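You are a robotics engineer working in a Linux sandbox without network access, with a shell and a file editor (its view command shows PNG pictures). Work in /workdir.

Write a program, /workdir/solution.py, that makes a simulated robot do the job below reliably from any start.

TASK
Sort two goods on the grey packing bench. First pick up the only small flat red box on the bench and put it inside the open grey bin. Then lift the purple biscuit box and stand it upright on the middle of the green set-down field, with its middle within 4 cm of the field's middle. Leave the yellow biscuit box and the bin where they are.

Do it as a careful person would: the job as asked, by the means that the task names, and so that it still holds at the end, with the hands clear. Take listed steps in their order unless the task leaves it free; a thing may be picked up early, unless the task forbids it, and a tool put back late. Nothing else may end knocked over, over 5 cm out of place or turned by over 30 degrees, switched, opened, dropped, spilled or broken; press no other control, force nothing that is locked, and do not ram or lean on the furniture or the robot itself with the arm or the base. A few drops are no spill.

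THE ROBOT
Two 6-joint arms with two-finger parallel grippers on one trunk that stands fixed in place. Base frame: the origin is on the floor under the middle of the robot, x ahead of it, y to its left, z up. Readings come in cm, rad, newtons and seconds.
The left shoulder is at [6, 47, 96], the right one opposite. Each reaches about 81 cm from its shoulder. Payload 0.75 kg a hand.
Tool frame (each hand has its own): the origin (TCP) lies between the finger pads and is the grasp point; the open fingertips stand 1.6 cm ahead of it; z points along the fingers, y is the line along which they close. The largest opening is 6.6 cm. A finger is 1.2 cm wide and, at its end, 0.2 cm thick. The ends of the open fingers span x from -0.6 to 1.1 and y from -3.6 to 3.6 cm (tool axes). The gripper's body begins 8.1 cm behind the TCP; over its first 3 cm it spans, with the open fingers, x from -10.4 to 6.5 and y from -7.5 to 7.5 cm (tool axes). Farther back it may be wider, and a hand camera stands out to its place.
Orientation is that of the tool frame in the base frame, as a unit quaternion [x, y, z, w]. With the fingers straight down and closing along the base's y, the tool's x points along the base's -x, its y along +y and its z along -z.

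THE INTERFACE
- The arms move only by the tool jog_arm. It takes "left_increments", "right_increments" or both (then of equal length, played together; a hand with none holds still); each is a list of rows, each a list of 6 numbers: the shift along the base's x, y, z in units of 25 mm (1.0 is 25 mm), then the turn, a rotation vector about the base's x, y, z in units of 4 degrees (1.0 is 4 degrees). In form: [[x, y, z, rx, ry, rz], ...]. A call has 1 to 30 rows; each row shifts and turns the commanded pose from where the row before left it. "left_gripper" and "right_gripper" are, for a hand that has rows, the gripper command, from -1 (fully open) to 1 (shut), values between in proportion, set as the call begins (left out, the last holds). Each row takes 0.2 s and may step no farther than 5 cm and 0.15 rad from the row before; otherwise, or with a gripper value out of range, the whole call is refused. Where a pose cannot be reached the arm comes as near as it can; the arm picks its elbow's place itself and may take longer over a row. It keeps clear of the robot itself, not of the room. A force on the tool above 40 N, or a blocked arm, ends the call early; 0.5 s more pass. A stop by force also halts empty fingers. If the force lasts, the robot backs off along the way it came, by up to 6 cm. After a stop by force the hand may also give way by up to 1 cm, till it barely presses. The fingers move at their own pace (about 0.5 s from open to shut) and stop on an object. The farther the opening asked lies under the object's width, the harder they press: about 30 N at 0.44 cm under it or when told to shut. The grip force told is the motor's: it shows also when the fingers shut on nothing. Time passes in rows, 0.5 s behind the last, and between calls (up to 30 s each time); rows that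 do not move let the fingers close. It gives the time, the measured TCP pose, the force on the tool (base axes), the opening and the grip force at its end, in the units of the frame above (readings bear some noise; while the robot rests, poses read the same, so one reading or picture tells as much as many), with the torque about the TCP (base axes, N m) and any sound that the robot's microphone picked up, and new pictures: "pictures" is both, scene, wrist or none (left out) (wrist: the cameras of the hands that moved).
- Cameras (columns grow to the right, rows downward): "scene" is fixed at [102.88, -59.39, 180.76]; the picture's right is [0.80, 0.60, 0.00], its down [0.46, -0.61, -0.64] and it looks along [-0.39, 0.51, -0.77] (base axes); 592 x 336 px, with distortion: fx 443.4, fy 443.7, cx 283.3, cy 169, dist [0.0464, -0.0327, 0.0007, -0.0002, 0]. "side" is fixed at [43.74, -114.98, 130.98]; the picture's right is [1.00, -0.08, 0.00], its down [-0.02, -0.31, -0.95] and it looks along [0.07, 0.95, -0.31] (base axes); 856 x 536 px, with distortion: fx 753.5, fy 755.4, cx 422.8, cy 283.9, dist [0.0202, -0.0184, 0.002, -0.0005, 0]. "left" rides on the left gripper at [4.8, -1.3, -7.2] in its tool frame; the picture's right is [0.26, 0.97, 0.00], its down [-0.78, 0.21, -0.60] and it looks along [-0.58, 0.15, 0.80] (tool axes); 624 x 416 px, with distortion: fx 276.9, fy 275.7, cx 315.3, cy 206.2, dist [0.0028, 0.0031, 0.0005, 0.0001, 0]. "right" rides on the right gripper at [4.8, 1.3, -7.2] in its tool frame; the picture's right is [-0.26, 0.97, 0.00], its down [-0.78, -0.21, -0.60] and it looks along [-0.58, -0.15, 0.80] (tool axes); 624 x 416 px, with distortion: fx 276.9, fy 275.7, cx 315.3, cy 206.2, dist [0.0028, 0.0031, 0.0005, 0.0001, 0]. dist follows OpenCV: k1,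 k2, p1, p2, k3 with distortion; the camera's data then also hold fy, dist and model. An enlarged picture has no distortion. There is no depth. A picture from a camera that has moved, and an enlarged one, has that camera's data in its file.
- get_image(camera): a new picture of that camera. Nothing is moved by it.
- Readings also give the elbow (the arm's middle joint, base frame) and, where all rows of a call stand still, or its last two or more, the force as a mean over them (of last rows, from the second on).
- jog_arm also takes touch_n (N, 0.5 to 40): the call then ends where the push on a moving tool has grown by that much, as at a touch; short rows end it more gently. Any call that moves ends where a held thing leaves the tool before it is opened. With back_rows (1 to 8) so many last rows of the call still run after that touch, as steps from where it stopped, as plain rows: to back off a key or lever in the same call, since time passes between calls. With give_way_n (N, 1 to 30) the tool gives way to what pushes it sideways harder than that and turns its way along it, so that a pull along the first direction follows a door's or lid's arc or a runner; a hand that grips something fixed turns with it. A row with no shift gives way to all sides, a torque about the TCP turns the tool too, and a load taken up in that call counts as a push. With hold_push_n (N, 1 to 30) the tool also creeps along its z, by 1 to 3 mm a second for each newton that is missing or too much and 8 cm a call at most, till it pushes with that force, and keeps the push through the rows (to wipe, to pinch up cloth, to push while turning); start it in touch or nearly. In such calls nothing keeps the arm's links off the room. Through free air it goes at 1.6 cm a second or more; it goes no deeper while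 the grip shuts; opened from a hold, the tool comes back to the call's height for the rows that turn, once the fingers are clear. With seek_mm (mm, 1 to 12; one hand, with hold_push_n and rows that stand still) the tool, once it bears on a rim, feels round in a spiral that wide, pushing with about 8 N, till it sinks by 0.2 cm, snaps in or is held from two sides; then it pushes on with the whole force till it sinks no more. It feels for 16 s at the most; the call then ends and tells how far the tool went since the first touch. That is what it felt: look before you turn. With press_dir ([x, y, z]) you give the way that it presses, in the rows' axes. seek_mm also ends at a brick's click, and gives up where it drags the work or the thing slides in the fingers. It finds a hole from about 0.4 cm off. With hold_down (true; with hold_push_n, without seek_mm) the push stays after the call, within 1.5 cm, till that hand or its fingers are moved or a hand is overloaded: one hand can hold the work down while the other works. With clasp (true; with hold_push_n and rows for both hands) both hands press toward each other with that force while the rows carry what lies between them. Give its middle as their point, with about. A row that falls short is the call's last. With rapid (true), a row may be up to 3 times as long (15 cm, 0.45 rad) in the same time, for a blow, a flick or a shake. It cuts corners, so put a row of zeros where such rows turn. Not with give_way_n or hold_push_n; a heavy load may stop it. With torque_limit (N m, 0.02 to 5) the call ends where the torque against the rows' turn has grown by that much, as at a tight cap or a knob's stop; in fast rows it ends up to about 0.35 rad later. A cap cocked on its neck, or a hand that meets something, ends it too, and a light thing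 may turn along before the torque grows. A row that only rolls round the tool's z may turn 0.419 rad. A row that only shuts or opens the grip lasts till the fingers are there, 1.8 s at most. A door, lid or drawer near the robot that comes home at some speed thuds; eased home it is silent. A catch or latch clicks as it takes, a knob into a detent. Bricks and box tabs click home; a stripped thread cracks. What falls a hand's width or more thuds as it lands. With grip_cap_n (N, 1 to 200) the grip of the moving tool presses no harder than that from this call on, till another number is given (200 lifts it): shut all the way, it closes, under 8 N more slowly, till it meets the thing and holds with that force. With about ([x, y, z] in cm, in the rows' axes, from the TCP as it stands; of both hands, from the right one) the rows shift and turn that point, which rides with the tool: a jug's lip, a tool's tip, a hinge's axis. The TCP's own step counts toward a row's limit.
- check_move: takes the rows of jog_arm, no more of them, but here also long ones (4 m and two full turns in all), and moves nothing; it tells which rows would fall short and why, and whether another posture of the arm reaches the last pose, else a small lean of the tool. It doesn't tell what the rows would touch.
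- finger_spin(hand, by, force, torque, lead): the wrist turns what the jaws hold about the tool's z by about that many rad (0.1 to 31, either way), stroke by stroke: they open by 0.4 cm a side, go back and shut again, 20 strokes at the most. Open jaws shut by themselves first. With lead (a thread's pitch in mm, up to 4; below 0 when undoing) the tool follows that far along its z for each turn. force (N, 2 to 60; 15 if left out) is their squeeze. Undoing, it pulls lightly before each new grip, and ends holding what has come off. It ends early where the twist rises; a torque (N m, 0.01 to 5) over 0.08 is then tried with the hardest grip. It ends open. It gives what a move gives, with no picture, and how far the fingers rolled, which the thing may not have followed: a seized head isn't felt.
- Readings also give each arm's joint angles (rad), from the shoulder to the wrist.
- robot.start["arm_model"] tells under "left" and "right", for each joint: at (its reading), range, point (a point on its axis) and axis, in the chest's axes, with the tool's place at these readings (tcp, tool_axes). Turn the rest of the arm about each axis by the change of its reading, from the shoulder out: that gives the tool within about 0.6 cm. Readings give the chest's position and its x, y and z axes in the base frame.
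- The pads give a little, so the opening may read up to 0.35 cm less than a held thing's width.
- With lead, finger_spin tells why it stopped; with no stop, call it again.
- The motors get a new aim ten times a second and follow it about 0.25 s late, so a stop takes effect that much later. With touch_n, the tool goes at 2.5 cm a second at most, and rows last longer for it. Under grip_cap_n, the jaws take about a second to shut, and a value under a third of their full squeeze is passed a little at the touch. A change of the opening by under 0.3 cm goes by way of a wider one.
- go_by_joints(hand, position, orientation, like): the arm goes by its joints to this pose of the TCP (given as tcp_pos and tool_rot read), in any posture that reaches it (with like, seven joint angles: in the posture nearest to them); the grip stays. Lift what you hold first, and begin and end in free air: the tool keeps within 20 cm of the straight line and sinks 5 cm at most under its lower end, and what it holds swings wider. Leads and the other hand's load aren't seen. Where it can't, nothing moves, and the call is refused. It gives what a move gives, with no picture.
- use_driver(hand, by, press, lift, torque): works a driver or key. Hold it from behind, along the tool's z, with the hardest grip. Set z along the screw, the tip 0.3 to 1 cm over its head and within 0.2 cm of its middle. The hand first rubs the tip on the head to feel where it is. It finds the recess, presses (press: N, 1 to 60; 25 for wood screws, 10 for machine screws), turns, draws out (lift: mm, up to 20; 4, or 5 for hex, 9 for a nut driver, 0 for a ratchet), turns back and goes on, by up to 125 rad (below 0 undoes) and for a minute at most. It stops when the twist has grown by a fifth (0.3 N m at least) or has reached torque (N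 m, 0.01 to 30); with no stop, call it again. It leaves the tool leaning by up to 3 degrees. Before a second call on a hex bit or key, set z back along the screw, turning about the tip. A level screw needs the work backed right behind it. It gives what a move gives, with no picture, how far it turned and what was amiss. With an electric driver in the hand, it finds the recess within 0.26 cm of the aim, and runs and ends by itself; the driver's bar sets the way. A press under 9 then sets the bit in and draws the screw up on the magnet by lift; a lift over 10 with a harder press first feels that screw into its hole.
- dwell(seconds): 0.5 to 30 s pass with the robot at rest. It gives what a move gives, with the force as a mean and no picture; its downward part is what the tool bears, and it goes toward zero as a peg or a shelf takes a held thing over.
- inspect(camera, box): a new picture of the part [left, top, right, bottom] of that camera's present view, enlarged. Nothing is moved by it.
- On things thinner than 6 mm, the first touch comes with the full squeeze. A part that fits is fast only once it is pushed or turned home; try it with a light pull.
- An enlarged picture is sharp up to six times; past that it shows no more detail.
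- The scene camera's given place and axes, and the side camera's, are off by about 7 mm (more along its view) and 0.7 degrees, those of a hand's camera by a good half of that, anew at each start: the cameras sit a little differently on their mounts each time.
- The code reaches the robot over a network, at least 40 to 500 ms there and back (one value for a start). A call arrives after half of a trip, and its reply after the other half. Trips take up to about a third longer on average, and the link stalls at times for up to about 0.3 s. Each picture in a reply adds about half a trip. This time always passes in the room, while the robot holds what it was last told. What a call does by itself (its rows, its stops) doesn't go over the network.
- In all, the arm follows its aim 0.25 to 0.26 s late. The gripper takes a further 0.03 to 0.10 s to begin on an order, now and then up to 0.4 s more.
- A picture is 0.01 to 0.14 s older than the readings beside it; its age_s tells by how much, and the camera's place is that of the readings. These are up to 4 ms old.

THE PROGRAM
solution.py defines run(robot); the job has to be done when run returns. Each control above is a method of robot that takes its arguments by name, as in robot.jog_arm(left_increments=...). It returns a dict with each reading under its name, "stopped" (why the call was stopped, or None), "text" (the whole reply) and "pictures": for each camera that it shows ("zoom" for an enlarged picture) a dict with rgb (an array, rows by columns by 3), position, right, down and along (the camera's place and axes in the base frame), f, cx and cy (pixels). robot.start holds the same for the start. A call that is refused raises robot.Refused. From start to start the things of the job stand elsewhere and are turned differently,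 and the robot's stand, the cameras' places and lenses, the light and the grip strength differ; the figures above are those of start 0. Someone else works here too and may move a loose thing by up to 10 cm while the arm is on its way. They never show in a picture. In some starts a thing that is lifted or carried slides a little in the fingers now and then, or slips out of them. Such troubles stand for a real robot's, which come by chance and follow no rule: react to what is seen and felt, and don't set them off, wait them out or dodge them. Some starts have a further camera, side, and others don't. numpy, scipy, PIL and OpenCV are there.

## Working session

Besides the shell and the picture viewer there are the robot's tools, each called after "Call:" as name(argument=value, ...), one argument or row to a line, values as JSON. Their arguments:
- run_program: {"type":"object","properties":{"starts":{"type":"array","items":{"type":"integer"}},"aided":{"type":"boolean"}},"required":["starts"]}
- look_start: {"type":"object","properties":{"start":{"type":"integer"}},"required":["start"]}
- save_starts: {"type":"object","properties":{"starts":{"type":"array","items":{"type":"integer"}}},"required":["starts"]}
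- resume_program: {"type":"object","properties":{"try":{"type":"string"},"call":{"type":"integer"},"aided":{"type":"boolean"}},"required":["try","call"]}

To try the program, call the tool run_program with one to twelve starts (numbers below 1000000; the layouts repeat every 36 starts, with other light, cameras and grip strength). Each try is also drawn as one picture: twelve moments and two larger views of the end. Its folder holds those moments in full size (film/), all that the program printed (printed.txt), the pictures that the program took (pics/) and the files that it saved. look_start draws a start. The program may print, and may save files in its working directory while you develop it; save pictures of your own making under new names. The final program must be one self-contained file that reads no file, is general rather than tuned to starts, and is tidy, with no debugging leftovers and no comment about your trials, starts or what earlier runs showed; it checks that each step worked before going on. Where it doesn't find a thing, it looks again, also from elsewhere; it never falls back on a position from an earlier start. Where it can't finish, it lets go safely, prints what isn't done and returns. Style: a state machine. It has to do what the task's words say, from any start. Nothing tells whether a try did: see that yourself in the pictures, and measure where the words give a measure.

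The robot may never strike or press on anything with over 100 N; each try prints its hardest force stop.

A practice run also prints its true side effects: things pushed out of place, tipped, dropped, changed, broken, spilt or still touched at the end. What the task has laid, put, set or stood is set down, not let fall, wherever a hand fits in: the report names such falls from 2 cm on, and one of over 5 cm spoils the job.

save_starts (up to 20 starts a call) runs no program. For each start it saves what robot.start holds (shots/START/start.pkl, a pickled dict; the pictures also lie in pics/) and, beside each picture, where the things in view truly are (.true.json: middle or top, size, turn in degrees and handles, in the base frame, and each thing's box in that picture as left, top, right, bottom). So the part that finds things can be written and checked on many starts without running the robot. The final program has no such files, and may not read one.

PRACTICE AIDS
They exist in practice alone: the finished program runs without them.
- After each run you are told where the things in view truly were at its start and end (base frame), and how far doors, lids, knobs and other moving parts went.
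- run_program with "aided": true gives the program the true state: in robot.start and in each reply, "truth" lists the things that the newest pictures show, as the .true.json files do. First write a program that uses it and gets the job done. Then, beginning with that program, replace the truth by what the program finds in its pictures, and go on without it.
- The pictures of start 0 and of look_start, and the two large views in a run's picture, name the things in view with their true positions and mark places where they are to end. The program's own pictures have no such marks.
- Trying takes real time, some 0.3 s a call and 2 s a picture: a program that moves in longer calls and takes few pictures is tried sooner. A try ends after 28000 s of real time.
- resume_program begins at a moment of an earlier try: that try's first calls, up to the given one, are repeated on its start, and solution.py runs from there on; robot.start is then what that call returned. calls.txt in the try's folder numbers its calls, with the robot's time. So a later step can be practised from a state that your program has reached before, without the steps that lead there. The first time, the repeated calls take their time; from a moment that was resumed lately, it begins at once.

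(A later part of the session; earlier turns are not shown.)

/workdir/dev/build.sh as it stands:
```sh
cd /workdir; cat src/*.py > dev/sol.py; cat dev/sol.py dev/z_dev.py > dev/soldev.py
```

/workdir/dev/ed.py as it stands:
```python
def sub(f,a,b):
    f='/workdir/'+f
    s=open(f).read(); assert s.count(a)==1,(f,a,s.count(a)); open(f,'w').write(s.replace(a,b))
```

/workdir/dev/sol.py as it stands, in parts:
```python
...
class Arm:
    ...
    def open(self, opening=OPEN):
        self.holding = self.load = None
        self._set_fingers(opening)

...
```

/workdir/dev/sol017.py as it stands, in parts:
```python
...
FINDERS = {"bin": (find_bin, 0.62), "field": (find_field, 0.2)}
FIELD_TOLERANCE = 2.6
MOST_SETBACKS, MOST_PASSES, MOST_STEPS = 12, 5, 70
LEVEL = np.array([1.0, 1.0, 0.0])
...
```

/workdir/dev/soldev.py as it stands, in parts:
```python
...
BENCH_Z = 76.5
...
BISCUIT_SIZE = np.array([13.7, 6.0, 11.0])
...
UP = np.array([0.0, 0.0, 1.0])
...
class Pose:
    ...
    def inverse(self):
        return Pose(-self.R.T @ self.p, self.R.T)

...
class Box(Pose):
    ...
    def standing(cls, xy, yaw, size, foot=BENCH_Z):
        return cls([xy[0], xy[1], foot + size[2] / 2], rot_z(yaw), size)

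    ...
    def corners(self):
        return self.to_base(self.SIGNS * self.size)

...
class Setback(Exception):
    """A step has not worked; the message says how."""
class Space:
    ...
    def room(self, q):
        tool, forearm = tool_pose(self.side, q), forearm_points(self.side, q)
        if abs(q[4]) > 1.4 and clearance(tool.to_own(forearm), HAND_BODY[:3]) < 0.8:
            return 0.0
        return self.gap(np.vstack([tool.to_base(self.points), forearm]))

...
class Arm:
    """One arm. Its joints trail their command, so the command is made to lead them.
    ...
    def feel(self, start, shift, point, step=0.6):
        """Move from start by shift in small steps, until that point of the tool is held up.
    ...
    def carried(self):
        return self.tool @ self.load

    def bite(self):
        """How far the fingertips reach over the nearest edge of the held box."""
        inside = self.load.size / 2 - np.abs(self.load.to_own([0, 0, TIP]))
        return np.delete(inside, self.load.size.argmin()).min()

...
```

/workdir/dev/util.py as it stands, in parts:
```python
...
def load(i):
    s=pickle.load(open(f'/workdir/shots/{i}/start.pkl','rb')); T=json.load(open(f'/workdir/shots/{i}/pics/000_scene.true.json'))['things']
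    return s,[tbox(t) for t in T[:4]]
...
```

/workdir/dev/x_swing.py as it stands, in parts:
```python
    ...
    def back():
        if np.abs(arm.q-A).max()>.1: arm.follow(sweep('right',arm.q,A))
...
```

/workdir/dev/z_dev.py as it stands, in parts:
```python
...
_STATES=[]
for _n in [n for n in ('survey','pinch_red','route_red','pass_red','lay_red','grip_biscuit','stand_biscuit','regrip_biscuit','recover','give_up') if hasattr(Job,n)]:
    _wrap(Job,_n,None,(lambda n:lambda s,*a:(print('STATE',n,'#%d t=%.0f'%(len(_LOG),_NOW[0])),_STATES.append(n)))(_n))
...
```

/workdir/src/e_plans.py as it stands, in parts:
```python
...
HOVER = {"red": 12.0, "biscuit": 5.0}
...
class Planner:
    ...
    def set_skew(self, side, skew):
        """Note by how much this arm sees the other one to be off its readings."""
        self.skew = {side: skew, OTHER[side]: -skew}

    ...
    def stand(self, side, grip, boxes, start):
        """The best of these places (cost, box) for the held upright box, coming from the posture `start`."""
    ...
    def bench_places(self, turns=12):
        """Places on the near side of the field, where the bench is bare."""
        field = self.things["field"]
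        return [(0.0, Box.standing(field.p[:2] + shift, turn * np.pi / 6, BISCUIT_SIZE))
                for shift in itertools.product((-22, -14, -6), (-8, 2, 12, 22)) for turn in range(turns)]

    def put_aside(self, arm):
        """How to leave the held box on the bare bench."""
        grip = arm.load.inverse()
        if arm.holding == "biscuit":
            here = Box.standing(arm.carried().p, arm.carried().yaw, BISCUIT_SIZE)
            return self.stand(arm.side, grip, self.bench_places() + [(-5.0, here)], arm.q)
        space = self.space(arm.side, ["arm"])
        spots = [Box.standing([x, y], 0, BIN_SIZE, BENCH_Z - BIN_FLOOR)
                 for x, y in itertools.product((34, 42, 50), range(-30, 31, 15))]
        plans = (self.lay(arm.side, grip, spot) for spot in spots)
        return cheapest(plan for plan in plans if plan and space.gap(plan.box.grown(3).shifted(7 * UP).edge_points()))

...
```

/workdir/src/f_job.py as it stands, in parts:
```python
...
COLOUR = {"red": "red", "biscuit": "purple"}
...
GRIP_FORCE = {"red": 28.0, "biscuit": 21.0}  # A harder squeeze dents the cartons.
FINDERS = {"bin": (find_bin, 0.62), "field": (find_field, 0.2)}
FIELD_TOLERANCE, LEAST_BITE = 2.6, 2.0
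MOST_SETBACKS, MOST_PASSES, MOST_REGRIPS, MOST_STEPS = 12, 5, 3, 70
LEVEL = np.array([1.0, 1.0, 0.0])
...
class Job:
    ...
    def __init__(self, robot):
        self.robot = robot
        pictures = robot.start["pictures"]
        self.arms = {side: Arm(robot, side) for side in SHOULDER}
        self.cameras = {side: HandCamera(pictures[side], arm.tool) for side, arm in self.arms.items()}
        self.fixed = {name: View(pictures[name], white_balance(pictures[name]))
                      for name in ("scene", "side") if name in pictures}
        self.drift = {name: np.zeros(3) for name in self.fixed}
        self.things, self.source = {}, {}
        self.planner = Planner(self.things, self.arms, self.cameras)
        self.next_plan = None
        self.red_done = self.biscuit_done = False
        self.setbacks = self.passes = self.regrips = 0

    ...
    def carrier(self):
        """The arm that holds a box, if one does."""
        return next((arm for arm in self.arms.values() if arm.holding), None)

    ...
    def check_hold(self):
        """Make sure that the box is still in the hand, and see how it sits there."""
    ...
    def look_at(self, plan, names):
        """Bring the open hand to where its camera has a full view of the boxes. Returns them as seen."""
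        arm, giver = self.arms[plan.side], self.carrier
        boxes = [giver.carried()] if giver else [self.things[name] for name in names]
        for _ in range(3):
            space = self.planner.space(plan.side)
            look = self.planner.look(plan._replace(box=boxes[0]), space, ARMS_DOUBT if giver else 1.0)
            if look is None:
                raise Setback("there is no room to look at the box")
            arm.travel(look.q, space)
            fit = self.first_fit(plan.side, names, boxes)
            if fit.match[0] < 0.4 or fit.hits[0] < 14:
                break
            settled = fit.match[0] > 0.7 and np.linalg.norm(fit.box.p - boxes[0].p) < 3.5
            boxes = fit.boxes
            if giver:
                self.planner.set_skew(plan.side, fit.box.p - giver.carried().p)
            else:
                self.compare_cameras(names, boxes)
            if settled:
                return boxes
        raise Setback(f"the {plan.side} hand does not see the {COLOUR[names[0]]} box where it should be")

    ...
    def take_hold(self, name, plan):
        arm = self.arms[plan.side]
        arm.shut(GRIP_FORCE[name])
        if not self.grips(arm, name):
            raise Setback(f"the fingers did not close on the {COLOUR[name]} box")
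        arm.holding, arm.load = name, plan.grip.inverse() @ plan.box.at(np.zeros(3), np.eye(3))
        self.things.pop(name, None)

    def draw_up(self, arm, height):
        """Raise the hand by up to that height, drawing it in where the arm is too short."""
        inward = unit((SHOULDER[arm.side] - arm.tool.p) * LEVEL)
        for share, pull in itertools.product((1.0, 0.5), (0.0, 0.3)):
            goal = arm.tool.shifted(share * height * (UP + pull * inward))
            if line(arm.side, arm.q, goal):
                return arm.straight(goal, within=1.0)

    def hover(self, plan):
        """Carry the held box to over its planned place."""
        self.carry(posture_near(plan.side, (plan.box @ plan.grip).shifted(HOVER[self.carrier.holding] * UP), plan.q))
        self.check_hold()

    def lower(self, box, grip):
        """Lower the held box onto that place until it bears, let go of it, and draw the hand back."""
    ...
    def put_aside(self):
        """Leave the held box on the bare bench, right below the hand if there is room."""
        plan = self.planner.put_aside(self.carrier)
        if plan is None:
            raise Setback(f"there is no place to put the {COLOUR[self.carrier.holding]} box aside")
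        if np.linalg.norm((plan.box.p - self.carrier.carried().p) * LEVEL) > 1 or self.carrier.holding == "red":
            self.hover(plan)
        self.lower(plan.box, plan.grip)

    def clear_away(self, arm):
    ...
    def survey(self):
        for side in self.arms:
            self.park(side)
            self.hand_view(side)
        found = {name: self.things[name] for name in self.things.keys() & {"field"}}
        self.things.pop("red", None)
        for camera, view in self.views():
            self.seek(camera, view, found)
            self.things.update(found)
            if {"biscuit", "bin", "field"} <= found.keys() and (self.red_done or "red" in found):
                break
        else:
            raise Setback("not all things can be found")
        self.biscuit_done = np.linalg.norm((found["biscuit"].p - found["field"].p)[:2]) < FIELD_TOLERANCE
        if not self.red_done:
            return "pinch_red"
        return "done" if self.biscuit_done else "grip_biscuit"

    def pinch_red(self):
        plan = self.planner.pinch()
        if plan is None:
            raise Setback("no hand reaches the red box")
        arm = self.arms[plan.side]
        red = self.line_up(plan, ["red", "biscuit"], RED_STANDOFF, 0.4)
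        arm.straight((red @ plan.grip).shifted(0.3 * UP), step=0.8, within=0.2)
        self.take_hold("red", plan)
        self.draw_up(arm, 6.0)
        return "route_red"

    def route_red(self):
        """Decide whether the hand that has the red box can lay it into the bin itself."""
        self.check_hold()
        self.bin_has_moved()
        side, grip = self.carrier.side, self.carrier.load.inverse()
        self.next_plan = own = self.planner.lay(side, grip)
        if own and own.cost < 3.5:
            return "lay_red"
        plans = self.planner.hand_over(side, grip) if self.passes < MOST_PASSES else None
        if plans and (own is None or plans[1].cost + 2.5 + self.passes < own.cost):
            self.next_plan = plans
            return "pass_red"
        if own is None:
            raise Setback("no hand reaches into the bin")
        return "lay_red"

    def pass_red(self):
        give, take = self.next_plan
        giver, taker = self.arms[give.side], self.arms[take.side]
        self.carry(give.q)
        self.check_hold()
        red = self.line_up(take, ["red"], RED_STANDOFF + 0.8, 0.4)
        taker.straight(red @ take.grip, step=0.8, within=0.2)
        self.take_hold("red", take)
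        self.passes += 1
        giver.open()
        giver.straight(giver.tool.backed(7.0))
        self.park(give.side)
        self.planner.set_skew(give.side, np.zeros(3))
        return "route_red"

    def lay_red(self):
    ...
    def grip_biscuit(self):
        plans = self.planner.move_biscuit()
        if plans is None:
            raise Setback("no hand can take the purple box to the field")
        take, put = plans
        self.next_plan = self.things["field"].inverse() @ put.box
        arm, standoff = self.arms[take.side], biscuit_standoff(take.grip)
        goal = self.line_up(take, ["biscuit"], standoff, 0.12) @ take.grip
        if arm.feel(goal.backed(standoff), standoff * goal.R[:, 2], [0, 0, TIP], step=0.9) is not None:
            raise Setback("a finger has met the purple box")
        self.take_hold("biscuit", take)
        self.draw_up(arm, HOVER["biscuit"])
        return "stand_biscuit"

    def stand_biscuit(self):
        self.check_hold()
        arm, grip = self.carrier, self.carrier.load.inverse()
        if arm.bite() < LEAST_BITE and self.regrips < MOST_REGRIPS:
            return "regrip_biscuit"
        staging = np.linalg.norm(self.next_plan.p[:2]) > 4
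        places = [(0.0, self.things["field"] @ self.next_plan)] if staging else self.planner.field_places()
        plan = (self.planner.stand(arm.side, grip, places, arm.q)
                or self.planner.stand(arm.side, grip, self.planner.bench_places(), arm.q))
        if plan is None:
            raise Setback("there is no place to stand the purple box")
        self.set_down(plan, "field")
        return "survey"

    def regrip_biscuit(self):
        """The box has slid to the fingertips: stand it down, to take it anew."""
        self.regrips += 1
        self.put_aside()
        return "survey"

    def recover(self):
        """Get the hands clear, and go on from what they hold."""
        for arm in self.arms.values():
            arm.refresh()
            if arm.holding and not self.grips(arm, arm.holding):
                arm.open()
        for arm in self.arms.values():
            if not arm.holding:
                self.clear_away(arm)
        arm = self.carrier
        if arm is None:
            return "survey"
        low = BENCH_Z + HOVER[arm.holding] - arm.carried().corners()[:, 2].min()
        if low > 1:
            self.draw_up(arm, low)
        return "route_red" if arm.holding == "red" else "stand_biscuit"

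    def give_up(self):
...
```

Call:
run_program(
  starts=[16,18,31,32,33,34,35,12,1,36,38,46],
)

```text
start 16: the program ran to its end; ended at 195 s after 121 calls; force stops 0; side effects: none; picture: runs/018_start16/film.png
truly, at the start (base frame, cm): small red box middle [27.7, -13.3, 88.5], turned 30.0 degrees; grey order bin middle [44.8, 26.2, 81.2], turned -135.0 degrees; biscuit box middle [27.7, -13.3, 82.0], turned -60.0 degrees; green set-down field top [54.5, -18.0, 76.5], turned -90.0 degrees
truly, at the end (base frame, cm): small red box middle [47.9, 23.5, 78.0], turned 124.0 degrees; grey order bin middle [44.8, 26.1, 81.2], turned -135.0 degrees; biscuit box middle [54.2, -17.6, 82.0], turned 5.0 degrees; green set-down field top [54.5, -18.0, 76.5], turned -90.0 degrees; biscuit box middle [52.0, 58.4, 82.0], turned -84.0 degrees
truly, parts that move: check scale tare button slides from 0 (shut) to 2 (open) mm: -0 at the start, -0 to -0 on the way, -0 at the end; shipping box lid turns from 0 (shut) to 112 (open) degrees: -0 at the start, -0 to -0 on the way, -0 at the end; start button slides from 0 (shut) to 5 (open) mm: -0 at the start, -0 to -0 on the way, -0 at the end; stop button slides from 0 (shut) to 5 (open) mm: -0 at the start, -0 to -0 on the way, -0 at the end; main switch turns from 0 (shut) to 90 (open) degrees: 90 at the start, 90 to 90 on the way, 90 at the end
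grip_biscuit: the purple box is no longer where the right hand saw it
The red box is in the bin and the purple box stands on the field.
su pir ror lar su grb re su grb stb su t=194

start 18: the program ran to its end; ended at 179 s after 122 calls; force stops 0; side effects: none; picture: runs/018_start18/film.png
truly, at the start (base frame, cm): small red box middle [53.1, -15.7, 88.5], turned -17.0 degrees; grey order bin middle [51.5, 26.2, 81.2], turned -145.0 degrees; biscuit box middle [53.1, -15.7, 82.0], turned -107.0 degrees; green set-down field top [64.5, -23.0, 76.5], turned -90.0 degrees; front clamp lever middle [68.3, -86.0, 84.1], turned to -25.0 degrees (shut -25.0, open 25.0)
truly, at the end (base frame, cm): small red box middle [53.8, 22.0, 78.0], turned 122.0 degrees; grey order bin middle [51.5, 26.2, 81.2], turned -145.0 degrees; biscuit box middle [64.6, -23.5, 82.0], turned -120.0 degrees; green set-down field top [64.5, -23.0, 76.5], turned -90.0 degrees
truly, parts that move: front clamp lever turns from -25 (shut) to 25 (open) degrees: -25 at the start, -25 to -25 on the way, -25 at the end; shipping box lid turns from 0 (shut) to 112 (open) degrees: -0 at the start, -0 to -0 on the way, -0 at the end; start button slides from 0 (shut) to 5 (open) mm: -0 at the start, -0 to -0 on the way, -0 at the end; stop button slides from 0 (shut) to 5 (open) mm: -0 at the start, -0 to -0 on the way, -0 at the end; main switch turns from 0 (shut) to 90 (open) degrees: 90 at the start, 90 to 90 on the way, 90 at the end; jog button slides from 0 (shut) to 5 (open) mm: -0 at the start, -0 to -0 on the way, -0 at the end; reset button slides from 0 (shut) to 5 (open) mm: -0 at the start, -0 to -0 on the way, -0 at the end; emergency stop knob slides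 from 0 (shut) to 13 (open) mm: 0 at the start, 0 to 0 on the way, 0 at the end
The red box is in the bin and the purple box stands on the field.
su pir ror par ror lar su grb stb su t=178

start 31: the program ran to its end; ended at 248 s after 165 calls; force stops 0; side effects: none; picture: runs/018_start31/film.png
truly, at the start (base frame, cm): small red box middle [53.1, 0.1, 88.5], turned 68.0 degrees; grey order bin middle [41.6, 28.2, 81.2], turned -48.0 degrees; biscuit box middle [53.1, 0.1, 82.0], turned -22.0 degrees; green set-down field top [59.5, -18.0, 76.5], turned -90.0 degrees
truly, at the end (base frame, cm): small red box middle [45.8, 31.4, 78.0], turned -139.0 degrees; grey order bin middle [41.6, 28.2, 81.2], turned -48.0 degrees; biscuit box middle [59.5, -18.7, 82.0], turned -2.0 degrees; green set-down field top [59.5, -18.0, 76.5], turned -90.0 degrees; biscuit box middle [57.0, 62.2, 82.0], turned -84.0 degrees
truly, parts that move: shipping box lid turns from 0 (shut) to 112 (open) degrees: -0 at the start, -0 to -0 on the way, -0 at the end; start button slides from 0 (shut) to 5 (open) mm: -0 at the start, -0 to -0 on the way, -0 at the end; stop button slides from 0 (shut) to 5 (open) mm: -0 at the start, -0 to -0 on the way, -0 at the end; main switch turns from 0 (shut) to 90 (open) degrees: 90 at the start, 90 to 90 on the way, 90 at the end; jog button slides from 0 (shut) to 5 (open) mm: -0 at the start, -0 to -0 on the way, -0 at the end; lane selector turns from -60 (shut) to 60 (open) degrees: -60 at the start, -60 to -60 on the way, -60 at the end; reset button slides from 0 (shut) to 5 (open) mm: -0 at the start, -0 to -0 on the way, -0 at the end
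The red box is in the bin and the purple box stands on the field.
su pir ror par ror lar su grb stb su grb stb su t=247

start 32: the program ran to its end; ended at 179 s after 121 calls; force stops 0; side effects: none; picture: runs/018_start32/film.png
truly, at the start (base frame, cm): small red box middle [36.3, -13.1, 88.5], turned -114.0 degrees; grey order bin middle [46.1, 13.2, 81.2], turned 77.0 degrees; biscuit box middle [36.3, -13.1, 82.0], turned 156.0 degrees; green set-down field top [64.5, -18.0, 76.5], turned -90.0 degrees
truly, at the end (base frame, cm): small red box middle [50.7, 11.8, 78.0], turned -12.0 degrees; grey order bin middle [46.1, 13.2, 81.2], turned 77.0 degrees; biscuit box middle [64.8, -18.2, 82.0], turned 180.0 degrees; green set-down field top [64.5, -18.0, 76.5], turned -90.0 degrees
truly, parts that move: shipping box lid turns from 0 (shut) to 112 (open) degrees: -0 at the start, -0 to -0 on the way, -0 at the end; start button slides from 0 (shut) to 5 (open) mm: -0 at the start, -0 to -0 on the way, -0 at the end; stop button slides from 0 (shut) to 5 (open) mm: -0 at the start, -0 to -0 on the way, -0 at the end; main switch turns from 0 (shut) to 90 (open) degrees: 90 at the start, 90 to 90 on the way, 90 at the end
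The red box is in the bin and the purple box stands on the field.
su pir ror par ror lar su grb stb su t=178

start 33: the program ran to its end; ended at 189 s after 118 calls; force stops 0; side effects: none; picture: runs/018_start33/film.png
truly, at the start (base frame, cm): small red box middle [40.3, -19.1, 88.5], turned 87.0 degrees; grey order bin middle [45.9, 21.4, 81.2], turned 157.0 degrees; biscuit box middle [40.3, -19.1, 82.0], turned -3.0 degrees; green set-down field top [64.5, -23.0, 76.5], turned -90.0 degrees
truly, at the end (base frame, cm): small red box middle [44.1, 17.4, 78.0], turned 71.0 degrees; grey order bin middle [45.9, 21.4, 81.2], turned 157.0 degrees; biscuit box middle [64.6, -22.6, 82.0], turned 0.0 degrees; green set-down field top [64.5, -23.0, 76.5], turned -90.0 degrees
truly, parts that move: start button slides from 0 (shut) to 5 (open) mm: -0 at the start, -0 to -0 on the way, -0 at the end; stop button slides from 0 (shut) to 5 (open) mm: -0 at the start, -0 to -0 on the way, -0 at the end; jog button slides from 0 (shut) to 5 (open) mm: -0 at the start, -0 to -0 on the way, -0 at the end; shipping box lid turns from 0 (shut) to 112 (open) degrees: -0 at the start, -0 to -0 on the way, -0 at the end; main switch turns from 0 (shut) to 90 (open) degrees: 90 at the start, 90 to 90 on the way, 90 at the end
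The red box is in the bin and the purple box stands on the field.
su pir ror par ror lar su grb stb su t=188

start 34: the program ran to its end; ended at 194 s after 121 calls; force stops 0; side effects: none; picture: runs/018_start34/film.png
truly, at the start (base frame, cm): small red box middle [33.3, -31.0, 88.5], turned -88.0 degrees; grey order bin middle [48.0, 9.4, 81.2], turned -24.0 degrees; biscuit box middle [33.3, -31.0, 82.0], turned -178.0 degrees; green set-down field top [54.5, -18.0, 76.5], turned -90.0 degrees; start button middle [69.0, -38.8, 82.9], slid to -0.0 (shut 0.0, open 0.5); stop button middle [69.0, -45.0, 82.9], slid to -0.0 (shut 0.0, open 0.5)
truly, at the end (base frame, cm): small red box middle [46.5, 4.8, 78.0], turned -109.0 degrees; grey order bin middle [48.0, 9.4, 81.2], turned -24.0 degrees; biscuit box middle [54.6, -18.9, 82.0], turned 88.0 degrees; green set-down field top [54.5, -18.0, 76.5], turned -90.0 degrees; biscuit box middle [52.0, 39.1, 82.0], turned -84.0 degrees
truly, parts that move: start button slides from 0 (shut) to 5 (open) mm: -0 at the start, -0 to -0 on the way, -0 at the end; stop button slides from 0 (shut) to 5 (open) mm: -0 at the start, -0 to -0 on the way, -0 at the end; jog button slides from 0 (shut) to 5 (open) mm: -0 at the start, -0 to -0 on the way, -0 at the end; reset button slides from 0 (shut) to 5 (open) mm: -0 at the start, -0 to -0 on the way, -0 at the end; emergency stop knob slides from 0 (shut) to 13 (open) mm: 0 at the start, 0 to 0 on the way, 0 at the end; front clamp lever turns from -25 (shut) to 25 (open) degrees: -25 at the start, -25 to -25 on the way, -25 at the end; lane selector turns from -60 (shut) to 60 (open) degrees: -60 at the start, -60 to -60 on the way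, -60 at the end; main switch turns from 0 (shut) to 90 (open) degrees: 90 at the start, 90 to 90 on the way, 90 at the end
The red box is in the bin and the purple box stands on the field.
su pir ror par ror lar su grb stb su t=193

start 35: the program ran to its end; ended at 244 s after 135 calls; force stops 0; side effects: none; picture: runs/018_start35/film.png
truly, at the start (base frame, cm): small red box middle [33.9, -5.7, 88.5], turned -26.0 degrees; grey order bin middle [39.0, 16.4, 81.2], turned 77.0 degrees; biscuit box middle [33.9, -5.7, 82.0], turned -116.0 degrees; green set-down field top [54.5, -13.0, 76.5], turned -90.0 degrees
truly, at the end (base frame, cm): small red box middle [43.7, 14.5, 78.0], turned -17.0 degrees; grey order bin middle [39.0, 16.4, 81.2], turned 77.0 degrees; biscuit box middle [54.2, -13.3, 82.0], turned -122.0 degrees; green set-down field top [54.5, -13.0, 76.5], turned -90.0 degrees; biscuit box middle [47.5, 54.0, 82.0], turned -84.0 degrees
truly, parts that move: shipping box lid turns from 0 (shut) to 112 (open) degrees: -0 at the start, -0 to -0 on the way, -0 at the end; start button slides from 0 (shut) to 5 (open) mm: -0 at the start, -0 to -0 on the way, -0 at the end; stop button slides from 0 (shut) to 5 (open) mm: -0 at the start, -0 to -0 on the way, -0 at the end; main switch turns from 0 (shut) to 90 (open) degrees: 90 at the start, 90 to 90 on the way, 90 at the end; jog button slides from 0 (shut) to 5 (open) mm: -0 at the start, -0 to -0 on the way, -0 at the end; lane selector turns from -60 (shut) to 60 (open) degrees: -60 at the start, -60 to -60 on the way, -60 at the end; reset button slides from 0 (shut) to 5 (open) mm: -0 at the start, -0 to -0 on the way, -0 at the end
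pass_red: the red box is no longer where the left hand saw it
The red box is in the bin and the purple box stands on the field.
su pir ror par re ror par ror lar su grb stb su t=243

start 12: the program ran to its end; ended at 216 s after 125 calls; force stops 0; side effects: none; picture: runs/018_start12/film.png
truly, at the start (base frame, cm): small red box middle [37.3, -16.2, 88.5], turned -69.0 degrees; grey order bin middle [59.1, 19.4, 81.2], turned -19.0 degrees; biscuit box middle [37.3, -16.2, 82.0], turned -159.0 degrees; green set-down field top [64.5, -18.0, 76.5], turned -90.0 degrees
truly, at the end (base frame, cm): small red box middle [60.9, 24.7, 78.0], turned -15.0 degrees; grey order bin middle [59.2, 19.3, 81.2], turned -19.0 degrees; biscuit box middle [65.3, -17.6, 82.0], turned -178.0 degrees; green set-down field top [64.5, -18.0, 76.5], turned -90.0 degrees; biscuit box middle [56.0, 49.0, 82.0], turned -84.0 degrees
truly, parts that move: check scale tare button slides from 0 (shut) to 2 (open) mm: -0 at the start, -0 to -0 on the way, -0 at the end; shipping box lid turns from 0 (shut) to 112 (open) degrees: -0 at the start, -0 to -0 on the way, -0 at the end; start button slides from 0 (shut) to 5 (open) mm: -0 at the start, -0 to -0 on the way, -0 at the end; stop button slides from 0 (shut) to 5 (open) mm: -0 at the start, -0 to -0 on the way, -0 at the end; main switch turns from 0 (shut) to 90 (open) degrees: 90 at the start, 90 to 90 on the way, 90 at the end; jog button slides from 0 (shut) to 5 (open) mm: -0 at the start, -0 to -0 on the way, -0 at the end; lane selector turns from -60 (shut) to 60 (open) degrees: -60 at the start, -60 to -60 on the way, -60 at the end; reset button slides from 0 (shut) to 5 (open) mm: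 -0 at the start, -0 to -0 on the way, -0 at the end
grip_biscuit: the purple box is no longer where the right hand saw it
The red box is in the bin and the purple box stands on the field.
su pir ror lar su grb re su grb stb su t=214

start 1: the program ran to its end; ended at 200 s after 135 calls; force stops 0; side effects: none; picture: runs/018_start1/film.png
truly, at the start (base frame, cm): small red box middle [47.1, -20.8, 88.5], turned -131.0 degrees; grey order bin middle [47.9, 9.3, 81.2], turned 175.0 degrees; biscuit box middle [47.1, -20.8, 82.0], turned 139.0 degrees; green set-down field top [59.5, -18.0, 76.5], turned -90.0 degrees
truly, at the end (base frame, cm): small red box middle [46.9, 6.2, 78.0], turned -98.0 degrees; grey order bin middle [47.9, 9.3, 81.2], turned 175.0 degrees; biscuit box middle [60.2, -17.9, 82.0], turned 180.0 degrees; green set-down field top [59.5, -18.0, 76.5], turned -90.0 degrees
truly, parts that move: start button slides from 0 (shut) to 5 (open) mm: -0 at the start, -0 to -0 on the way, -0 at the end; stop button slides from 0 (shut) to 5 (open) mm: -0 at the start, -0 to -0 on the way, -0 at the end; jog button slides from 0 (shut) to 5 (open) mm: -0 at the start, -0 to -0 on the way, -0 at the end; shipping box lid turns from 0 (shut) to 112 (open) degrees: -0 at the start, -0 to -0 on the way, -0 at the end; main switch turns from 0 (shut) to 90 (open) degrees: 90 at the start, 90 to 90 on the way, 90 at the end; reset button slides from 0 (shut) to 5 (open) mm: -0 at the start, -0 to -0 on the way, -0 at the end; lane selector turns from -60 (shut) to 60 (open) degrees: -60 at the start, -60 to -60 on the way, -60 at the end; direction selector turns from -45 (shut) to 45 (open) degrees: 45 at the start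, 45 to 45 on the way, 45 at the end
grip_biscuit: the purple box is no longer where the right hand saw it
The red box is in the bin and the purple box stands on the field.
su pir ror par ror lar su grb re su grb stb su t=200

start 36: the program ran to its end; ended at 220 s after 121 calls; force stops 0; side effects: none; picture: runs/018_start36/film.png
truly, at the start (base frame, cm): small red box middle [52.2, -5.9, 88.5], turned 88.0 degrees; grey order bin middle [70.7, 23.5, 81.2], turned 169.0 degrees; biscuit box middle [52.2, -5.9, 82.0], turned -2.0 degrees; green set-down field top [64.5, -13.0, 76.5], turned -90.0 degrees
truly, at the end (base frame, cm): small red box middle [71.0, 25.5, 78.0], turned -102.0 degrees; grey order bin middle [70.7, 23.5, 81.2], turned 169.0 degrees; biscuit box middle [64.5, -13.1, 82.0], turned 2.0 degrees; green set-down field top [64.5, -13.0, 76.5], turned -90.0 degrees
truly, parts that move: start button slides from 0 (shut) to 5 (open) mm: -0 at the start, -0 to -0 on the way, -0 at the end; shipping box lid turns from 0 (shut) to 112 (open) degrees: -0 at the start, -0 to -0 on the way, -0 at the end; stop button slides from 0 (shut) to 5 (open) mm: -0 at the start, -0 to -0 on the way, -0 at the end; jog button slides from 0 (shut) to 5 (open) mm: -0 at the start, -0 to -0 on the way, -0 at the end; main switch turns from 0 (shut) to 90 (open) degrees: 90 at the start, 90 to 90 on the way, 90 at the end; reset button slides from 0 (shut) to 5 (open) mm: -0 at the start, -0 to -0 on the way, -0 at the end; lane selector turns from -60 (shut) to 60 (open) degrees: -60 at the start, -60 to -60 on the way, -60 at the end
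The red box is in the bin and the purple box stands on the field.
su pir ror par ror lar su grb stb su t=213

start 38: the program ran to its end; ended at 254 s after 141 calls; force stops 0; side effects: none; picture: runs/018_start38/film.png
truly, at the start (base frame, cm): small red box middle [34.0, -23.2, 88.5], turned 163.0 degrees; grey order bin middle [65.3, 8.1, 81.2], turned 88.0 degrees; biscuit box middle [34.0, -23.2, 82.0], turned 73.0 degrees; green set-down field top [64.5, -18.0, 76.5], turned -90.0 degrees
truly, at the end (base frame, cm): small red box middle [60.1, 8.6, 78.0], turned 172.0 degrees; grey order bin middle [65.3, 8.0, 81.2], turned 88.0 degrees; biscuit box middle [64.0, -18.6, 82.0], turned 178.0 degrees; green set-down field top [64.5, -18.0, 76.5], turned -90.0 degrees
truly, parts that move: start button slides from 0 (shut) to 5 (open) mm: -0 at the start, -0 to -0 on the way, -0 at the end; stop button slides from 0 (shut) to 5 (open) mm: -0 at the start, -0 to -0 on the way, -0 at the end; jog button slides from 0 (shut) to 5 (open) mm: -0 at the start, -0 to -0 on the way, -0 at the end; reset button slides from 0 (shut) to 5 (open) mm: -0 at the start, -0 to -0 on the way, -0 at the end; shipping box lid turns from 0 (shut) to 112 (open) degrees: -0 at the start, -0 to -0 on the way, -0 at the end; main switch turns from 0 (shut) to 90 (open) degrees: 90 at the start, 90 to 90 on the way, 90 at the end; lane selector turns from -60 (shut) to 60 (open) degrees: -60 at the start, -60 to -60 on the way, -60 at the end
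lay_red: the box does not come to rest where it should
The red box is in the bin and the purple box stands on the field.
su pir ror par ror lar re ror lar su grb stb su t=253

start 46: the program ran to its end; ended at 249 s after 137 calls; force stops 0; side effects: none; picture: runs/018_start46/film.png
truly, at the start (base frame, cm): small red box middle [38.0, -22.4, 88.5], turned -47.0 degrees; grey order bin middle [61.7, 2.4, 81.2], turned 17.0 degrees; biscuit box middle [38.0, -22.4, 82.0], turned -137.0 degrees; green set-down field top [64.5, -23.0, 76.5], turned -90.0 degrees
truly, at the end (base frame, cm): small red box middle [60.1, 5.3, 78.0], turned -80.0 degrees; grey order bin middle [61.7, 2.4, 81.2], turned 17.0 degrees; biscuit box middle [64.9, -24.1, 82.0], turned 178.0 degrees; green set-down field top [64.5, -23.0, 76.5], turned -90.0 degrees
truly, parts that move: start button slides from 0 (shut) to 5 (open) mm: -0 at the start, -0 to -0 on the way, -0 at the end; stop button slides from 0 (shut) to 5 (open) mm: -0 at the start, -0 to -0 on the way, -0 at the end; shipping box lid turns from 0 (shut) to 112 (open) degrees: -0 at the start, -0 to -0 on the way, -0 at the end; jog button slides from 0 (shut) to 5 (open) mm: -0 at the start, -0 to -0 on the way, -0 at the end; main switch turns from 0 (shut) to 90 (open) degrees: 90 at the start, 90 to 90 on the way, 90 at the end; reset button slides from 0 (shut) to 5 (open) mm: -0 at the start, -0 to -0 on the way, -0 at the end; lane selector turns from -60 (shut) to 60 (open) degrees: -60 at the start, -60 to -60 on the way, -60 at the end
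The red box is in the bin and the purple box stands on the field.
su pir ror par ror lar su grb stb su t=248
```

```bash
cd /workdir && cat > dev/slides.py <<'E'
import sys,glob,re,numpy as np
for f in sorted(glob.glob('/workdir/runs/%s_*/trace.txt'%sys.argv[1])):
    out=[]
    for l in open(f):
        m=re.match(r'  hold #(\d+) (\w+) d \[(.*?)\] \[(.*?)\] \[(.*?)\] \[(.*?)\]',l)
        if m:
            d=np.array(m[3].split(),float); r=np.array(m[4].split(),float)
            if np.linalg.norm(d)>0.7 or float(m[5])<0.6 or int(m[6])<14: out.append('#%s %s %.1f,%.1f %.0fd m%s/%s'%(m[1],m[2][0],d[0],d[2],r[1],m[5],m[6]))
    print(f.split('/')[3],' | '.join(out))
E
python dev/slides.py 018; sed -n '/STATE pass_red/,/STATE recover/p' runs/018_start35/trace.txt | head -24| cut -c1-200; echo; sed -n '/STATE lay_red/,/STATE survey/p' runs/018_start38/trace.txt | cut -c1-180 | head -70
```

```text
018_start1 #112 b -0.0,0.0 -0d m1./8 | #114 b -0.0,0.0 -1d m1./8
018_start12 
018_start16 #24 r -0.0,0.7 1d m1./74 | #101 b -0.2,0.8 2d m1./44
018_start18 
018_start31 #143 b -0.1,0.1 -1d m1./9 | #145 b -0.2,0.3 -4d m1./9
018_start32 #98 b 0.4,0.2 -1d m0.55/11 | #101 b 0.4,0.2 -1d m0.55/11
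018_start33 #97 b -0.0,0.1 0d m1./10 | #99 b -0.0,0.0 -1d m1./11
018_start34 #101 b -0.0,0.0 0d m0.93/13
018_start35 #24 r 0.0,1.0 8d m0.9/46
018_start36 #98 b -0.6,0.6 -6d m1./33
018_start38 #20 r 0.5,1.0 1d m0.84/32 | #118 b 0.6,-0.1 -1d m0.5/14
018_start46 
STATE pass_red #22 t=47
   #23 56 r n7 at [45.75 -5.71 99.86] err [-0.07  0.1  -0.09] dq [  2   0  -4 -10  -4   5] way ++-+-+ F [-16.3, -8.9, 1.7] o 1.9
  hold #24 red d [ 0.01 -0.02  0.96] [-0.85  8.08 -0.34] [0.9] [46] o 1.9 down [0.   1.   0.01]
   swing left [ 0  2 -2 -3  9  1]
  refit #28 left ['red'] [ 44.39   4.02 100.03] yaw 135 tilt 3.3 d [0.79 3.02 0.17] match [0.73] [65] mount [ 0.25 -0.06 -0.3 ]
   #29 67 l n12 at [38.23 10.28 99.59] err [ 0.08 -0.01 -0.08] dq [ 5  2 -2 10  3 -4] way ++-+-- F [-8.2, 8.9, 6.3] o 6.58
  refit #30 left ['red'] [ 44.47   3.67 100.85] yaw 135 tilt 3.3 d [ 0.08 -0.35  0.82] match [0.36] [28] mount [ 0.26 -0.06 -0.28]
pass_red: the red box is no longer where the left hand saw it
STATE recover #30 t=67
STATE pass_red #39 t=82
   #40 92 r n14 at [ 41.95   7.44 105.6 ] err [-0.12 -0.02 -0.18] dq [ 1 -2  5 -2 -2 -6] way +-++-- F [11.0, 11.5, -5.7] o 1.9
  hold #41 red d [-0.15  0.01 -0.1 ] [-0.18 -1.79  0.2 ] [0.93] [51] o 1.9 down [-0.    1.   -0.02]
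   #42 97 l n19 at [ 36.28  32.27 110.36] err [ 0.02 -0.07 -0.23] dq [-3  4  1  3 -3  3] way -++--+ F [1.0, 1.9, 6.5] o 6.58
  refit #43 left ['red'] [ 46.79  15.59 108.41] yaw 106 tilt 4.9 d [3.09 1.67 2.64] match [0.99] [83] mount [ 0.29 -0.05 -0.27]
   #44 100 l n4 at [ 38.16  33.41 112.83] err [ 0.12 -0.   -0.13] dq [-1  5 -2  2 -2  4] way +----- F [2.2, 1.0, -8.2] o 6.58
  refit #45 left ['red'] [ 46.7   14.93 108.87] yaw 107 tilt 5.4 d [-0.1  -0.66  0.46] match [0.98] [82] mount [ 0.29 -0.05 -0.27]
   #46 104 l n13 at [ 44.17  23.36 108.47] err [ 0.04 -0.03 -0.01] dq [ 0  2 -3  2  1  5] way -+---+ F [-11.9, 4.4, 1.2] o 6.58
  refit #47 left ['red'] [ 46.68  14.92 108.06] yaw 107 tilt 6.2 d [-0.02 -0.02 -0.81] match [0.95] [99] mount [ 0.29 -0.05 -0.27]
   #48 106 l n1 at [ 44.01  23.4  107.61] err [-0.02  0.06  0.04] dq [ 3 -3 -3 10 -2 -9] way -++-++ F [2.5, -0.2, 7.0] o 6.58
  refit #49 left ['red'] [ 46.82  15.09 108.06] yaw 107 tilt 6.2 d [ 0.15  0.17 -0.01] match [0.99] [101] mount [ 0.29 -0.05 -0.27]
   #50 109 l n8 at [ 45.58  19.41 107.94] err [ 0.12 -0.01  0.15] dq [-1 -1 -1 -8 -4  1] way -+---+ F [-12.3, 3.4, 0.7] o 6.58
   #52 fingers left 0.0 1.89 25.4
   #53 fingers right 6.6 6.52 0.1
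   #54 119 r n8 at [ 39.95   0.52 106.11] err [-0.06 -0.09  0.09] dq [ 0 -6  3 -5 -6 -4] way --+-+- F [10.0, 12.1, -3.8] o 6.52

STATE lay_red #36 t=94
   #37 107 l n28 at [ 58.9    8.42 108.39] err [-0.07 -0.05  0.07] dq [-1 -4  5  0 -5  8] way -+-+-+ F [-15.9, 11.1, -5.5] o 1.88
   #38 108 l n6 at [60.06  8.08 98.52] err [0.16 0.22 0.12] dq [ 3 -3  1  6 -2  5] way ++-++- F [-13.3, 8.7, -1.0] o 1.88
  hold #39 red d [ 0.13 -0.02  0.24] [0.53 2.52 0.04] [0.96] [69] o 1.88 down [-0.37 -0.5   0.78]
  find_bin #40 [66.52  8.71 81.25] yaw -2 tilt 0.0 q 0.80
  reframe scene [-0.96 -1.96 -0.  ] now [ 0.65 -2.49  0.  ]
  compare_load #41 scene [(0.81, 55), (0.82, 56), (0.81, 55), (0.13, 8), (0.38, 36)]
   #42 113 l n5 at [58.78  5.48 97.51] err [-0.13 -0.14 -0.04] dq [-3 -2  5  2 -4 -2] way -+--+- F [-23.4, 16.6, -5.5] o 1.88
   #43 114 l n1 at [58.9  5.7 96.6] err [-0.02  0.07 -0.38] dq [ 1  1 10  0 -6  3] way +++--+ F [2.5, -1.9, 5.7] o 1.88
   #44 115 l n1 at [58.94  5.68 96.26] err [ 0.03  0.05 -0.13] dq [ 1  5 -8  3  9 -1] way +++--+ F [-2.3, 0.8, 4.1] o 1.88
   #45 116 l n1 at [58.99  5.67 95.49] err [ 0.08  0.04 -0.33] dq [ 2  4  4 -3 -6  6] way +-+--+ F [27.1, -18.9, 1.1] o 1.88
   #46 116 l n1 at [58.94  5.67 95.28] err [0.03 0.05 0.04] dq [ 2  0 -2 -2  2  0] way --+--+ F [26.7, -17.8, 1.7] o 1.88
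   #47 117 l n1 at [58.9   5.67 94.62] err [-0.01  0.05 -0.04] dq [ 1 -2  5 -1 -2  1] way -++--+ F [0.0, -0.1, 3.6] o 1.88
   #48 118 l n1 at [58.97  5.59 94.45] err [ 0.06 -0.03  0.38] dq [ 1 -2 -6 -1  3 -5] way -++--+ F [4.8, -1.8, 7.7] o 1.88
   #49 119 l n1 at [59.    5.58 94.45] err [ 0.09 -0.04  0.37] dq [ 1 -2 -5 -1  0 -2] way -+++-+ F [4.5, -2.3, 9.4] o 1.88
   #50 120 l n1 at [59.    5.54 94.44] err [ 0.01 -0.03 -0.  ] dq [-2  0  0  7 -2 -3] way -+++-+ F [-1.6, 2.6, 5.2] o 1.88
  feel 3.0810024094442197
lay_red: the box does not come to rest where it should
STATE recover #50 t=120
   #53 124 l n6 at [59.08  5.53 98.09] err [ 0.06 -0.04 -0.  ] dq [ 0  4 -6  0  2  6] way -+-++- F [-14.9, 11.4, -3.7] o 1.88
STATE route_red #53 t=124
  hold #54 red d [ 0.03 -0.02 -0.02] [ 0.16  0.44 -0.03] [0.99] [70] o 1.88 down [-0.34 -0.51  0.79]
  find_bin #55 [65.96  6.72 81.25] yaw 177 tilt 0.0 q 0.82
  plan lay left cost 6.0 at [61.48  9.05 86.55] z [ 0.43 -0.4  -0.81] grip [ 4.7  -0.59  0.02] [-0.93  0.37 -0.01] box [63.78  8.34 82.48] yaw 177 tilt 60.0
  plan hand_over left cost 0.3 at [ 36.76  -9.27 106.02] z [-0.21 -0.98 -0.01] grip [ 4.7  -0.59  0.02] [-0.93  0.37 -0.01] box [ 37. -14. 106.] yaw 100 tilt 0.0
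  plan hand_over right cost 20.5 at [ 37.79 -18.48 106.  ] z [-0.17  0.98  0.  ] grip [-4.55  0.    0.  ] [1. 0. 0.] box [ 37. -14. 106.] yaw 100 tilt 0.0
STATE lay_red #55 t=124
   #57 143 l n43 at [61.87  9.26 98.39] err [ 0.38  0.21 -0.16] dq [  5  11 -15   4   2   3] way ++-++- F [6.5, -4.7, 4.5] o 1.88
  hold #58 red d [ 0.23 -0.02  0.52] [0.26 5.14 0.18] [1.] [82] o 1.88 down [-0.32  0.49  0.81]
  find_bin #59 [65.56  6.74 81.25] yaw -2 tilt 0.0 q 0.85
  reframe scene [ 0.31  0.66 -0.  ] now [ 0.96 -1.83  0.  ]
  compare_load #60 scene [(0.89, 66), (0.05, 4), (0.89, 66), (0.89, 66), (0.91, 67)]
   #61 147 l n4 at [61.06  9.77 97.36] err [-0.11  0.09 -0.6 ] dq [ 2  3  9 -5  0  7] way --+++- F [17.9, -12.1, -2.0] o 1.88
   #62 148 l n1 at [61.18  9.71 97.95] err [ 0.01  0.02 -0.02] dq [-1  3 -7  7  6 -5] way ---++- F [2.1, -1.0, -7.6] o 1.88
   #63 149 l n1 at [61.3   9.68 97.56] err [ 0.13 -0.    0.18] dq [ 2 -1  0 -2 -6  3] way +-+--+ F [18.9, -12.5, -2.0] o 1.88
   #64 150 l n1 at [61.23  9.73 97.21] err [0.06 0.05 0.41] dq [ 2 -2 -9 -2  7  5] way --++-- F [21.1, -13.3, 0.3] o 1.88
   #65 150 l n1 at [61.27  9.71 96.48] err [ 0.1   0.02 -0.32] dq [ 2  7 -4 -2  0  3] way -+++-- F [2.5, -1.3, 5.4] o 1.88
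   #66 151 l n1 at [61.13  9.74 95.74] err [-0.04  0.06 -0.48] dq [  0   5   4   3   1 -10] way --++-- F [27.9, -17.8, 1.4] o 1.88
   #67 152 l n1 at [61.11  9.6  95.63] err [-0.06 -0.09 -0.01] dq [ 0  1 -2 -5  2  6] way --+--+ F [28.0, -20.2, 2.0] o 1.88
   #68 153 l n1 at [61.08  9.62 95.18] err [-0.09 -0.06  0.11] dq [ 0 -2 -1 -5  4  6] way --++-- F [28.4, -19.0, 1.2] o 1.88
   #69 154 l n1 at [61.16  9.73 94.57] err [-0.01  0.04  0.09] dq [-1 -4  5  8 -3 -7] way -+++-- F [3.7, -1.6, 4.4] o 1.88
   #70 155 l n1 at [61.2   9.85 93.88] err [ 0.03  0.17 -0.03] dq [ 2 -5 10  3 -6 -4] way +++--+ F [2.8, -2.6, 4.2] o 1.88
   #71 156 l n1 at [61.18  9.63 93.32] err [ 0.   -0.05 -0.  ] dq [ 0  0  0 -1 -3  0] way -++--+ F [3.2, -1.6, 3.7] o 1.88
   #72 157 l n1 at [61.21  9.61 92.69] err [ 0.03 -0.07 -0.05] dq [ 0  1  0 -1 -5  0] way -++--+ F [2.6, -1.6, 4.4] o 1.88
   #73 157 l n1 at [61.09  9.64 92.11] err [-0.08 -0.05 -0.06] dq [ 0  3 -6 -4  9  4] way -++--+ F [3.0, -2.5, 5.6] o 1.88
   #74 158 l n1 at [61.17  9.61 91.41] err [ 0.   -0.08 -0.17] dq [ 0  4 -1 -2 -3  4] way -+++-- F [-1.6, 0.8, 3.3] o 1.88
   #75 159 l n1 at [61.11  9.63 91.04] err [-0.06 -0.05  0.04] dq [ 0 -1 -1 -3  2  4] way -+++-- F [3.0, -1.6, 5.2] o 1.88
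   #76 160 l n1 at [61.22  9.74 90.37] err [ 0.05  0.06 -0.05] dq [  0   0   2   7  -3 -11] way -+++-- F [2.5, -1.4, 5.7] o 1.88
   #77 161 l n1 at [61.22  9.69 90.03] err [0.04 0.01 0.18] dq [ 0 -3  1  4 -2 -9] way -++--+ F [2.9, -1.3, 4.7] o 1.88
   #78 162 l n1 at [61.12  9.64 89.11] err [-0.06 -0.04 -0.15] dq [ 0  4 -4 -3  5  1] way -++--+ F [2.1, -1.5, 4.3] o 1.88
   #79 163 l n1 at [61.19  9.61 88.67] err [ 0.02 -0.07 -0.01] dq [ 0  3 -6 -1  4  5] way -+++-+ F [3.7, -1.8, 4.4] o 1.88
   #80 164 l n1 at [61.17  9.61 88.29] err [ 0.   -0.07  0.19] dq [ 0 -1 -5 -2  4  2] way -+++-- F [2.6, -2.3, 4.3] o 1.88
   #81 164 l n1 at [61.17  9.56 87.59] err [-0.01 -0.13  0.07] dq [ 0  1 -4 -6  1  5] way -+++-- F [2.8, -2.8, 4.2] o 1.88
   #82 165 l n1 at [61.15  9.8  86.93] err [-0.02  0.12 -0.01] dq [ 2 -6 12 -2 -9  7] way -+++-- F [2.7, -2.0, 4.9] o 1.88
   #83 166 l n1 at [61.32  9.74 86.74] err [0.15 0.05 0.38] dq [ 2 -5  0  1 -3 -3] way -+-+-- F [-20.3, 13.3, 2.1] o 1.88
   #84 167 l n1 at [61.44  9.62 86.74] err [ 0.27 -0.06  0.38] dq [  2   4 -18  -1   8   6] way -+--++ F [-20.3, 13.6, 2.4] o 1.88
   #85 168 l n1 at [61.43  9.45 86.72] err [-0.02 -0.17 -0.02] dq [-2  4 -7 -1  3  2] way -+--++ F [-12.2, 8.1, 3.0] o 1.88
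  feel 11.189603092882512
   #86 fingers left 3.8 3.73 0.2
   #87 173 l n13 at [59.18 10.96 91.14] err [-0.04 -0.08  0.17] dq [-1 -4  3 -2 -4  6] way --+-++ F [17.4, -10.9, -3.6] o 3.73
   #88 176 l n10 at [ 59.13  11.03 100.29] err [-0.06  0.07  0.16] dq [ 0 -6  6  2 -2 -7] way ---++- F [0.8, -0.8, -8.5] o 3.73
   #89 fingers left 6.6 6.59 0.0
STATE survey #89 t=178
```

```bash
cd /workdir/dev && python - <<'E'
from ed import sub
sub('src/f_job.py','''        if arm.bite() < LEAST_BITE and self.regrips < MOST_REGRIPS:
            return "regrip_biscuit"
''','')
sub('src/f_job.py','''    def regrip_biscuit(self):
        """The box has slid to the fingertips: stand it down, to take it anew."""
        self.regrips += 1
        self.put_aside()
        return "survey"

''','''    def check_lift(self):
        """If the lifted box has slid to the fingertips, put it back, to take it anew."""
        self.check_hold()
        arm = self.carrier
        if arm.bite() > LEAST_BITE[arm.holding] or self.regrips == MOST_REGRIPS:
            return ONWARD[arm.holding]
        print(f"The {COLOUR[arm.holding]} box has slid in the fingers and is put back.")
        self.regrips += 1
        self.lower(self.taken_from, arm.load.inverse())
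        return "survey"

''')
sub('src/f_job.py','''FIELD_TOLERANCE, LEAST_BITE = 2.6, 2.0
''','''FIELD_TOLERANCE = 2.6
''')
sub('src/f_job.py','''FINDERS = {''','''LEAST_BITE = {"red": 0.9, "biscuit": 2.0}
ONWARD = {"red": "route_red", "biscuit": "stand_biscuit"}  # The state that goes on with a held box.
FINDERS = {''')
sub('src/f_job.py','''        self.next_plan = None
''','''        self.next_plan = self.taken_from = None
''')
sub('src/f_job.py','''        self.things.pop(name, None)
''','''        self.taken_from = arm.carried()
        self.things.pop(name, None)
''')
sub('src/f_job.py','''        self.draw_up(arm, 6.0)
        return "route_red"
''','''        self.draw_up(arm, 6.0)
        return "check_lift"
''')
sub('src/f_job.py','''        self.draw_up(arm, HOVER["biscuit"])
        return "stand_biscuit"
''','''        self.draw_up(arm, HOVER["biscuit"])
        return "check_lift"
''')
sub('src/f_job.py','''        """Decide whether the hand that has the red box can lay it into the bin itself."""
        self.check_hold()
''','''        """Decide whether the hand that has the red box can lay it into the bin itself."""
''')
sub('src/f_job.py','''        self.planner.set_skew(give.side, np.zeros(3))
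        return''','''        self.planner.set_skew(give.side, np.zeros(3))
        self.check_hold()
        return''')
sub('src/f_job.py','''    def stand_biscuit(self):
        self.check_hold()
''','''    def stand_biscuit(self):
''')
sub('src/f_job.py','''        low = BENCH_Z + HOVER''','''        self.check_hold()
        low = BENCH_Z + HOVER''')
sub('src/f_job.py','''        return "route_red" if arm.holding == "red" else "stand_biscuit"
''','''        return ONWARD[arm.holding]
''')
sub('src/f_job.py','''        """Leave the held box on the bare bench, right below the hand if there is room."""
        plan = self.planner.put_aside(self.carrier)
        if plan is None:
            raise Setback(f"there is no place to put the {COLOUR[self.carrier.holding]} box aside")
        if np.linalg.norm((plan.box.p - self.carrier.carried().p) * LEVEL) > 1 or self.carrier.holding == "red":
            self.hover(plan)
        self.lower(plan.box, plan.grip)
''','''        """Leave the held box on the bare bench."""
        plan = self.planner.put_aside(self.carrier)
        if plan is None:
            raise Setback("there is no free place on the bench")
        self.hover(plan)
        self.lower(plan.box, plan.grip)

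    def let_down(self):
        """Leave the held box on whatever is below it."""
        arm = self.carrier
        height = arm.carried().corners()[:, 2].min() - BENCH_Z
        if arm.feel(arm.tool, -(height + 3.5) * UP, arm.load.p) is None:
            raise Setback("nothing bears the box")
        arm.open()
''')
s=open('/workdir/src/f_job.py').read()
a=s.index('        for _ in range(3):\n            try:\n                self.recover()'); b=s.index('        if not self.red_done:\n            print("Not done')
s=s[:a]+'''        for let_go in (self.put_aside, self.put_aside, self.let_down):
            try:
                self.recover()
                if self.carrier:
                    let_go()
                    self.recover()
                break
            except (Setback, self.robot.Refused) as trouble:
                print(f"give_up: {trouble}")
        if self.carrier:
            print(f"The {self.carrier.side} hand has found no safe place for the {COLOUR[self.carrier.holding]} box.")
'''+s[b:]
open('/workdir/src/f_job.py','w').write(s)
sub('src/e_plans.py','''            here = Box.standing(arm.carried().p, arm.carried().yaw, BISCUIT_SIZE)
            return self.stand(arm.side, grip, self.bench_places() + [(-5.0, here)], arm.q)''','''            return self.stand(arm.side, grip, self.bench_places(), arm.q)''')
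sub('dev/z_dev.py',"'regrip_biscuit'","'check_lift'")
E
cat > x_force.py <<'E'

_ob=Arm.bite; _seen=set()
def _b(s):
    v=_ob(s); print('  bite',s.holding,v)
    if s.holding in _seen: return v
    _seen.add(s.holding); return 0.0
Arm.bite=_b
E
cd ..; sh dev/build.sh; cat dev/soldev.py dev/x_force.py > solution.py
```

```text
(no output)
```

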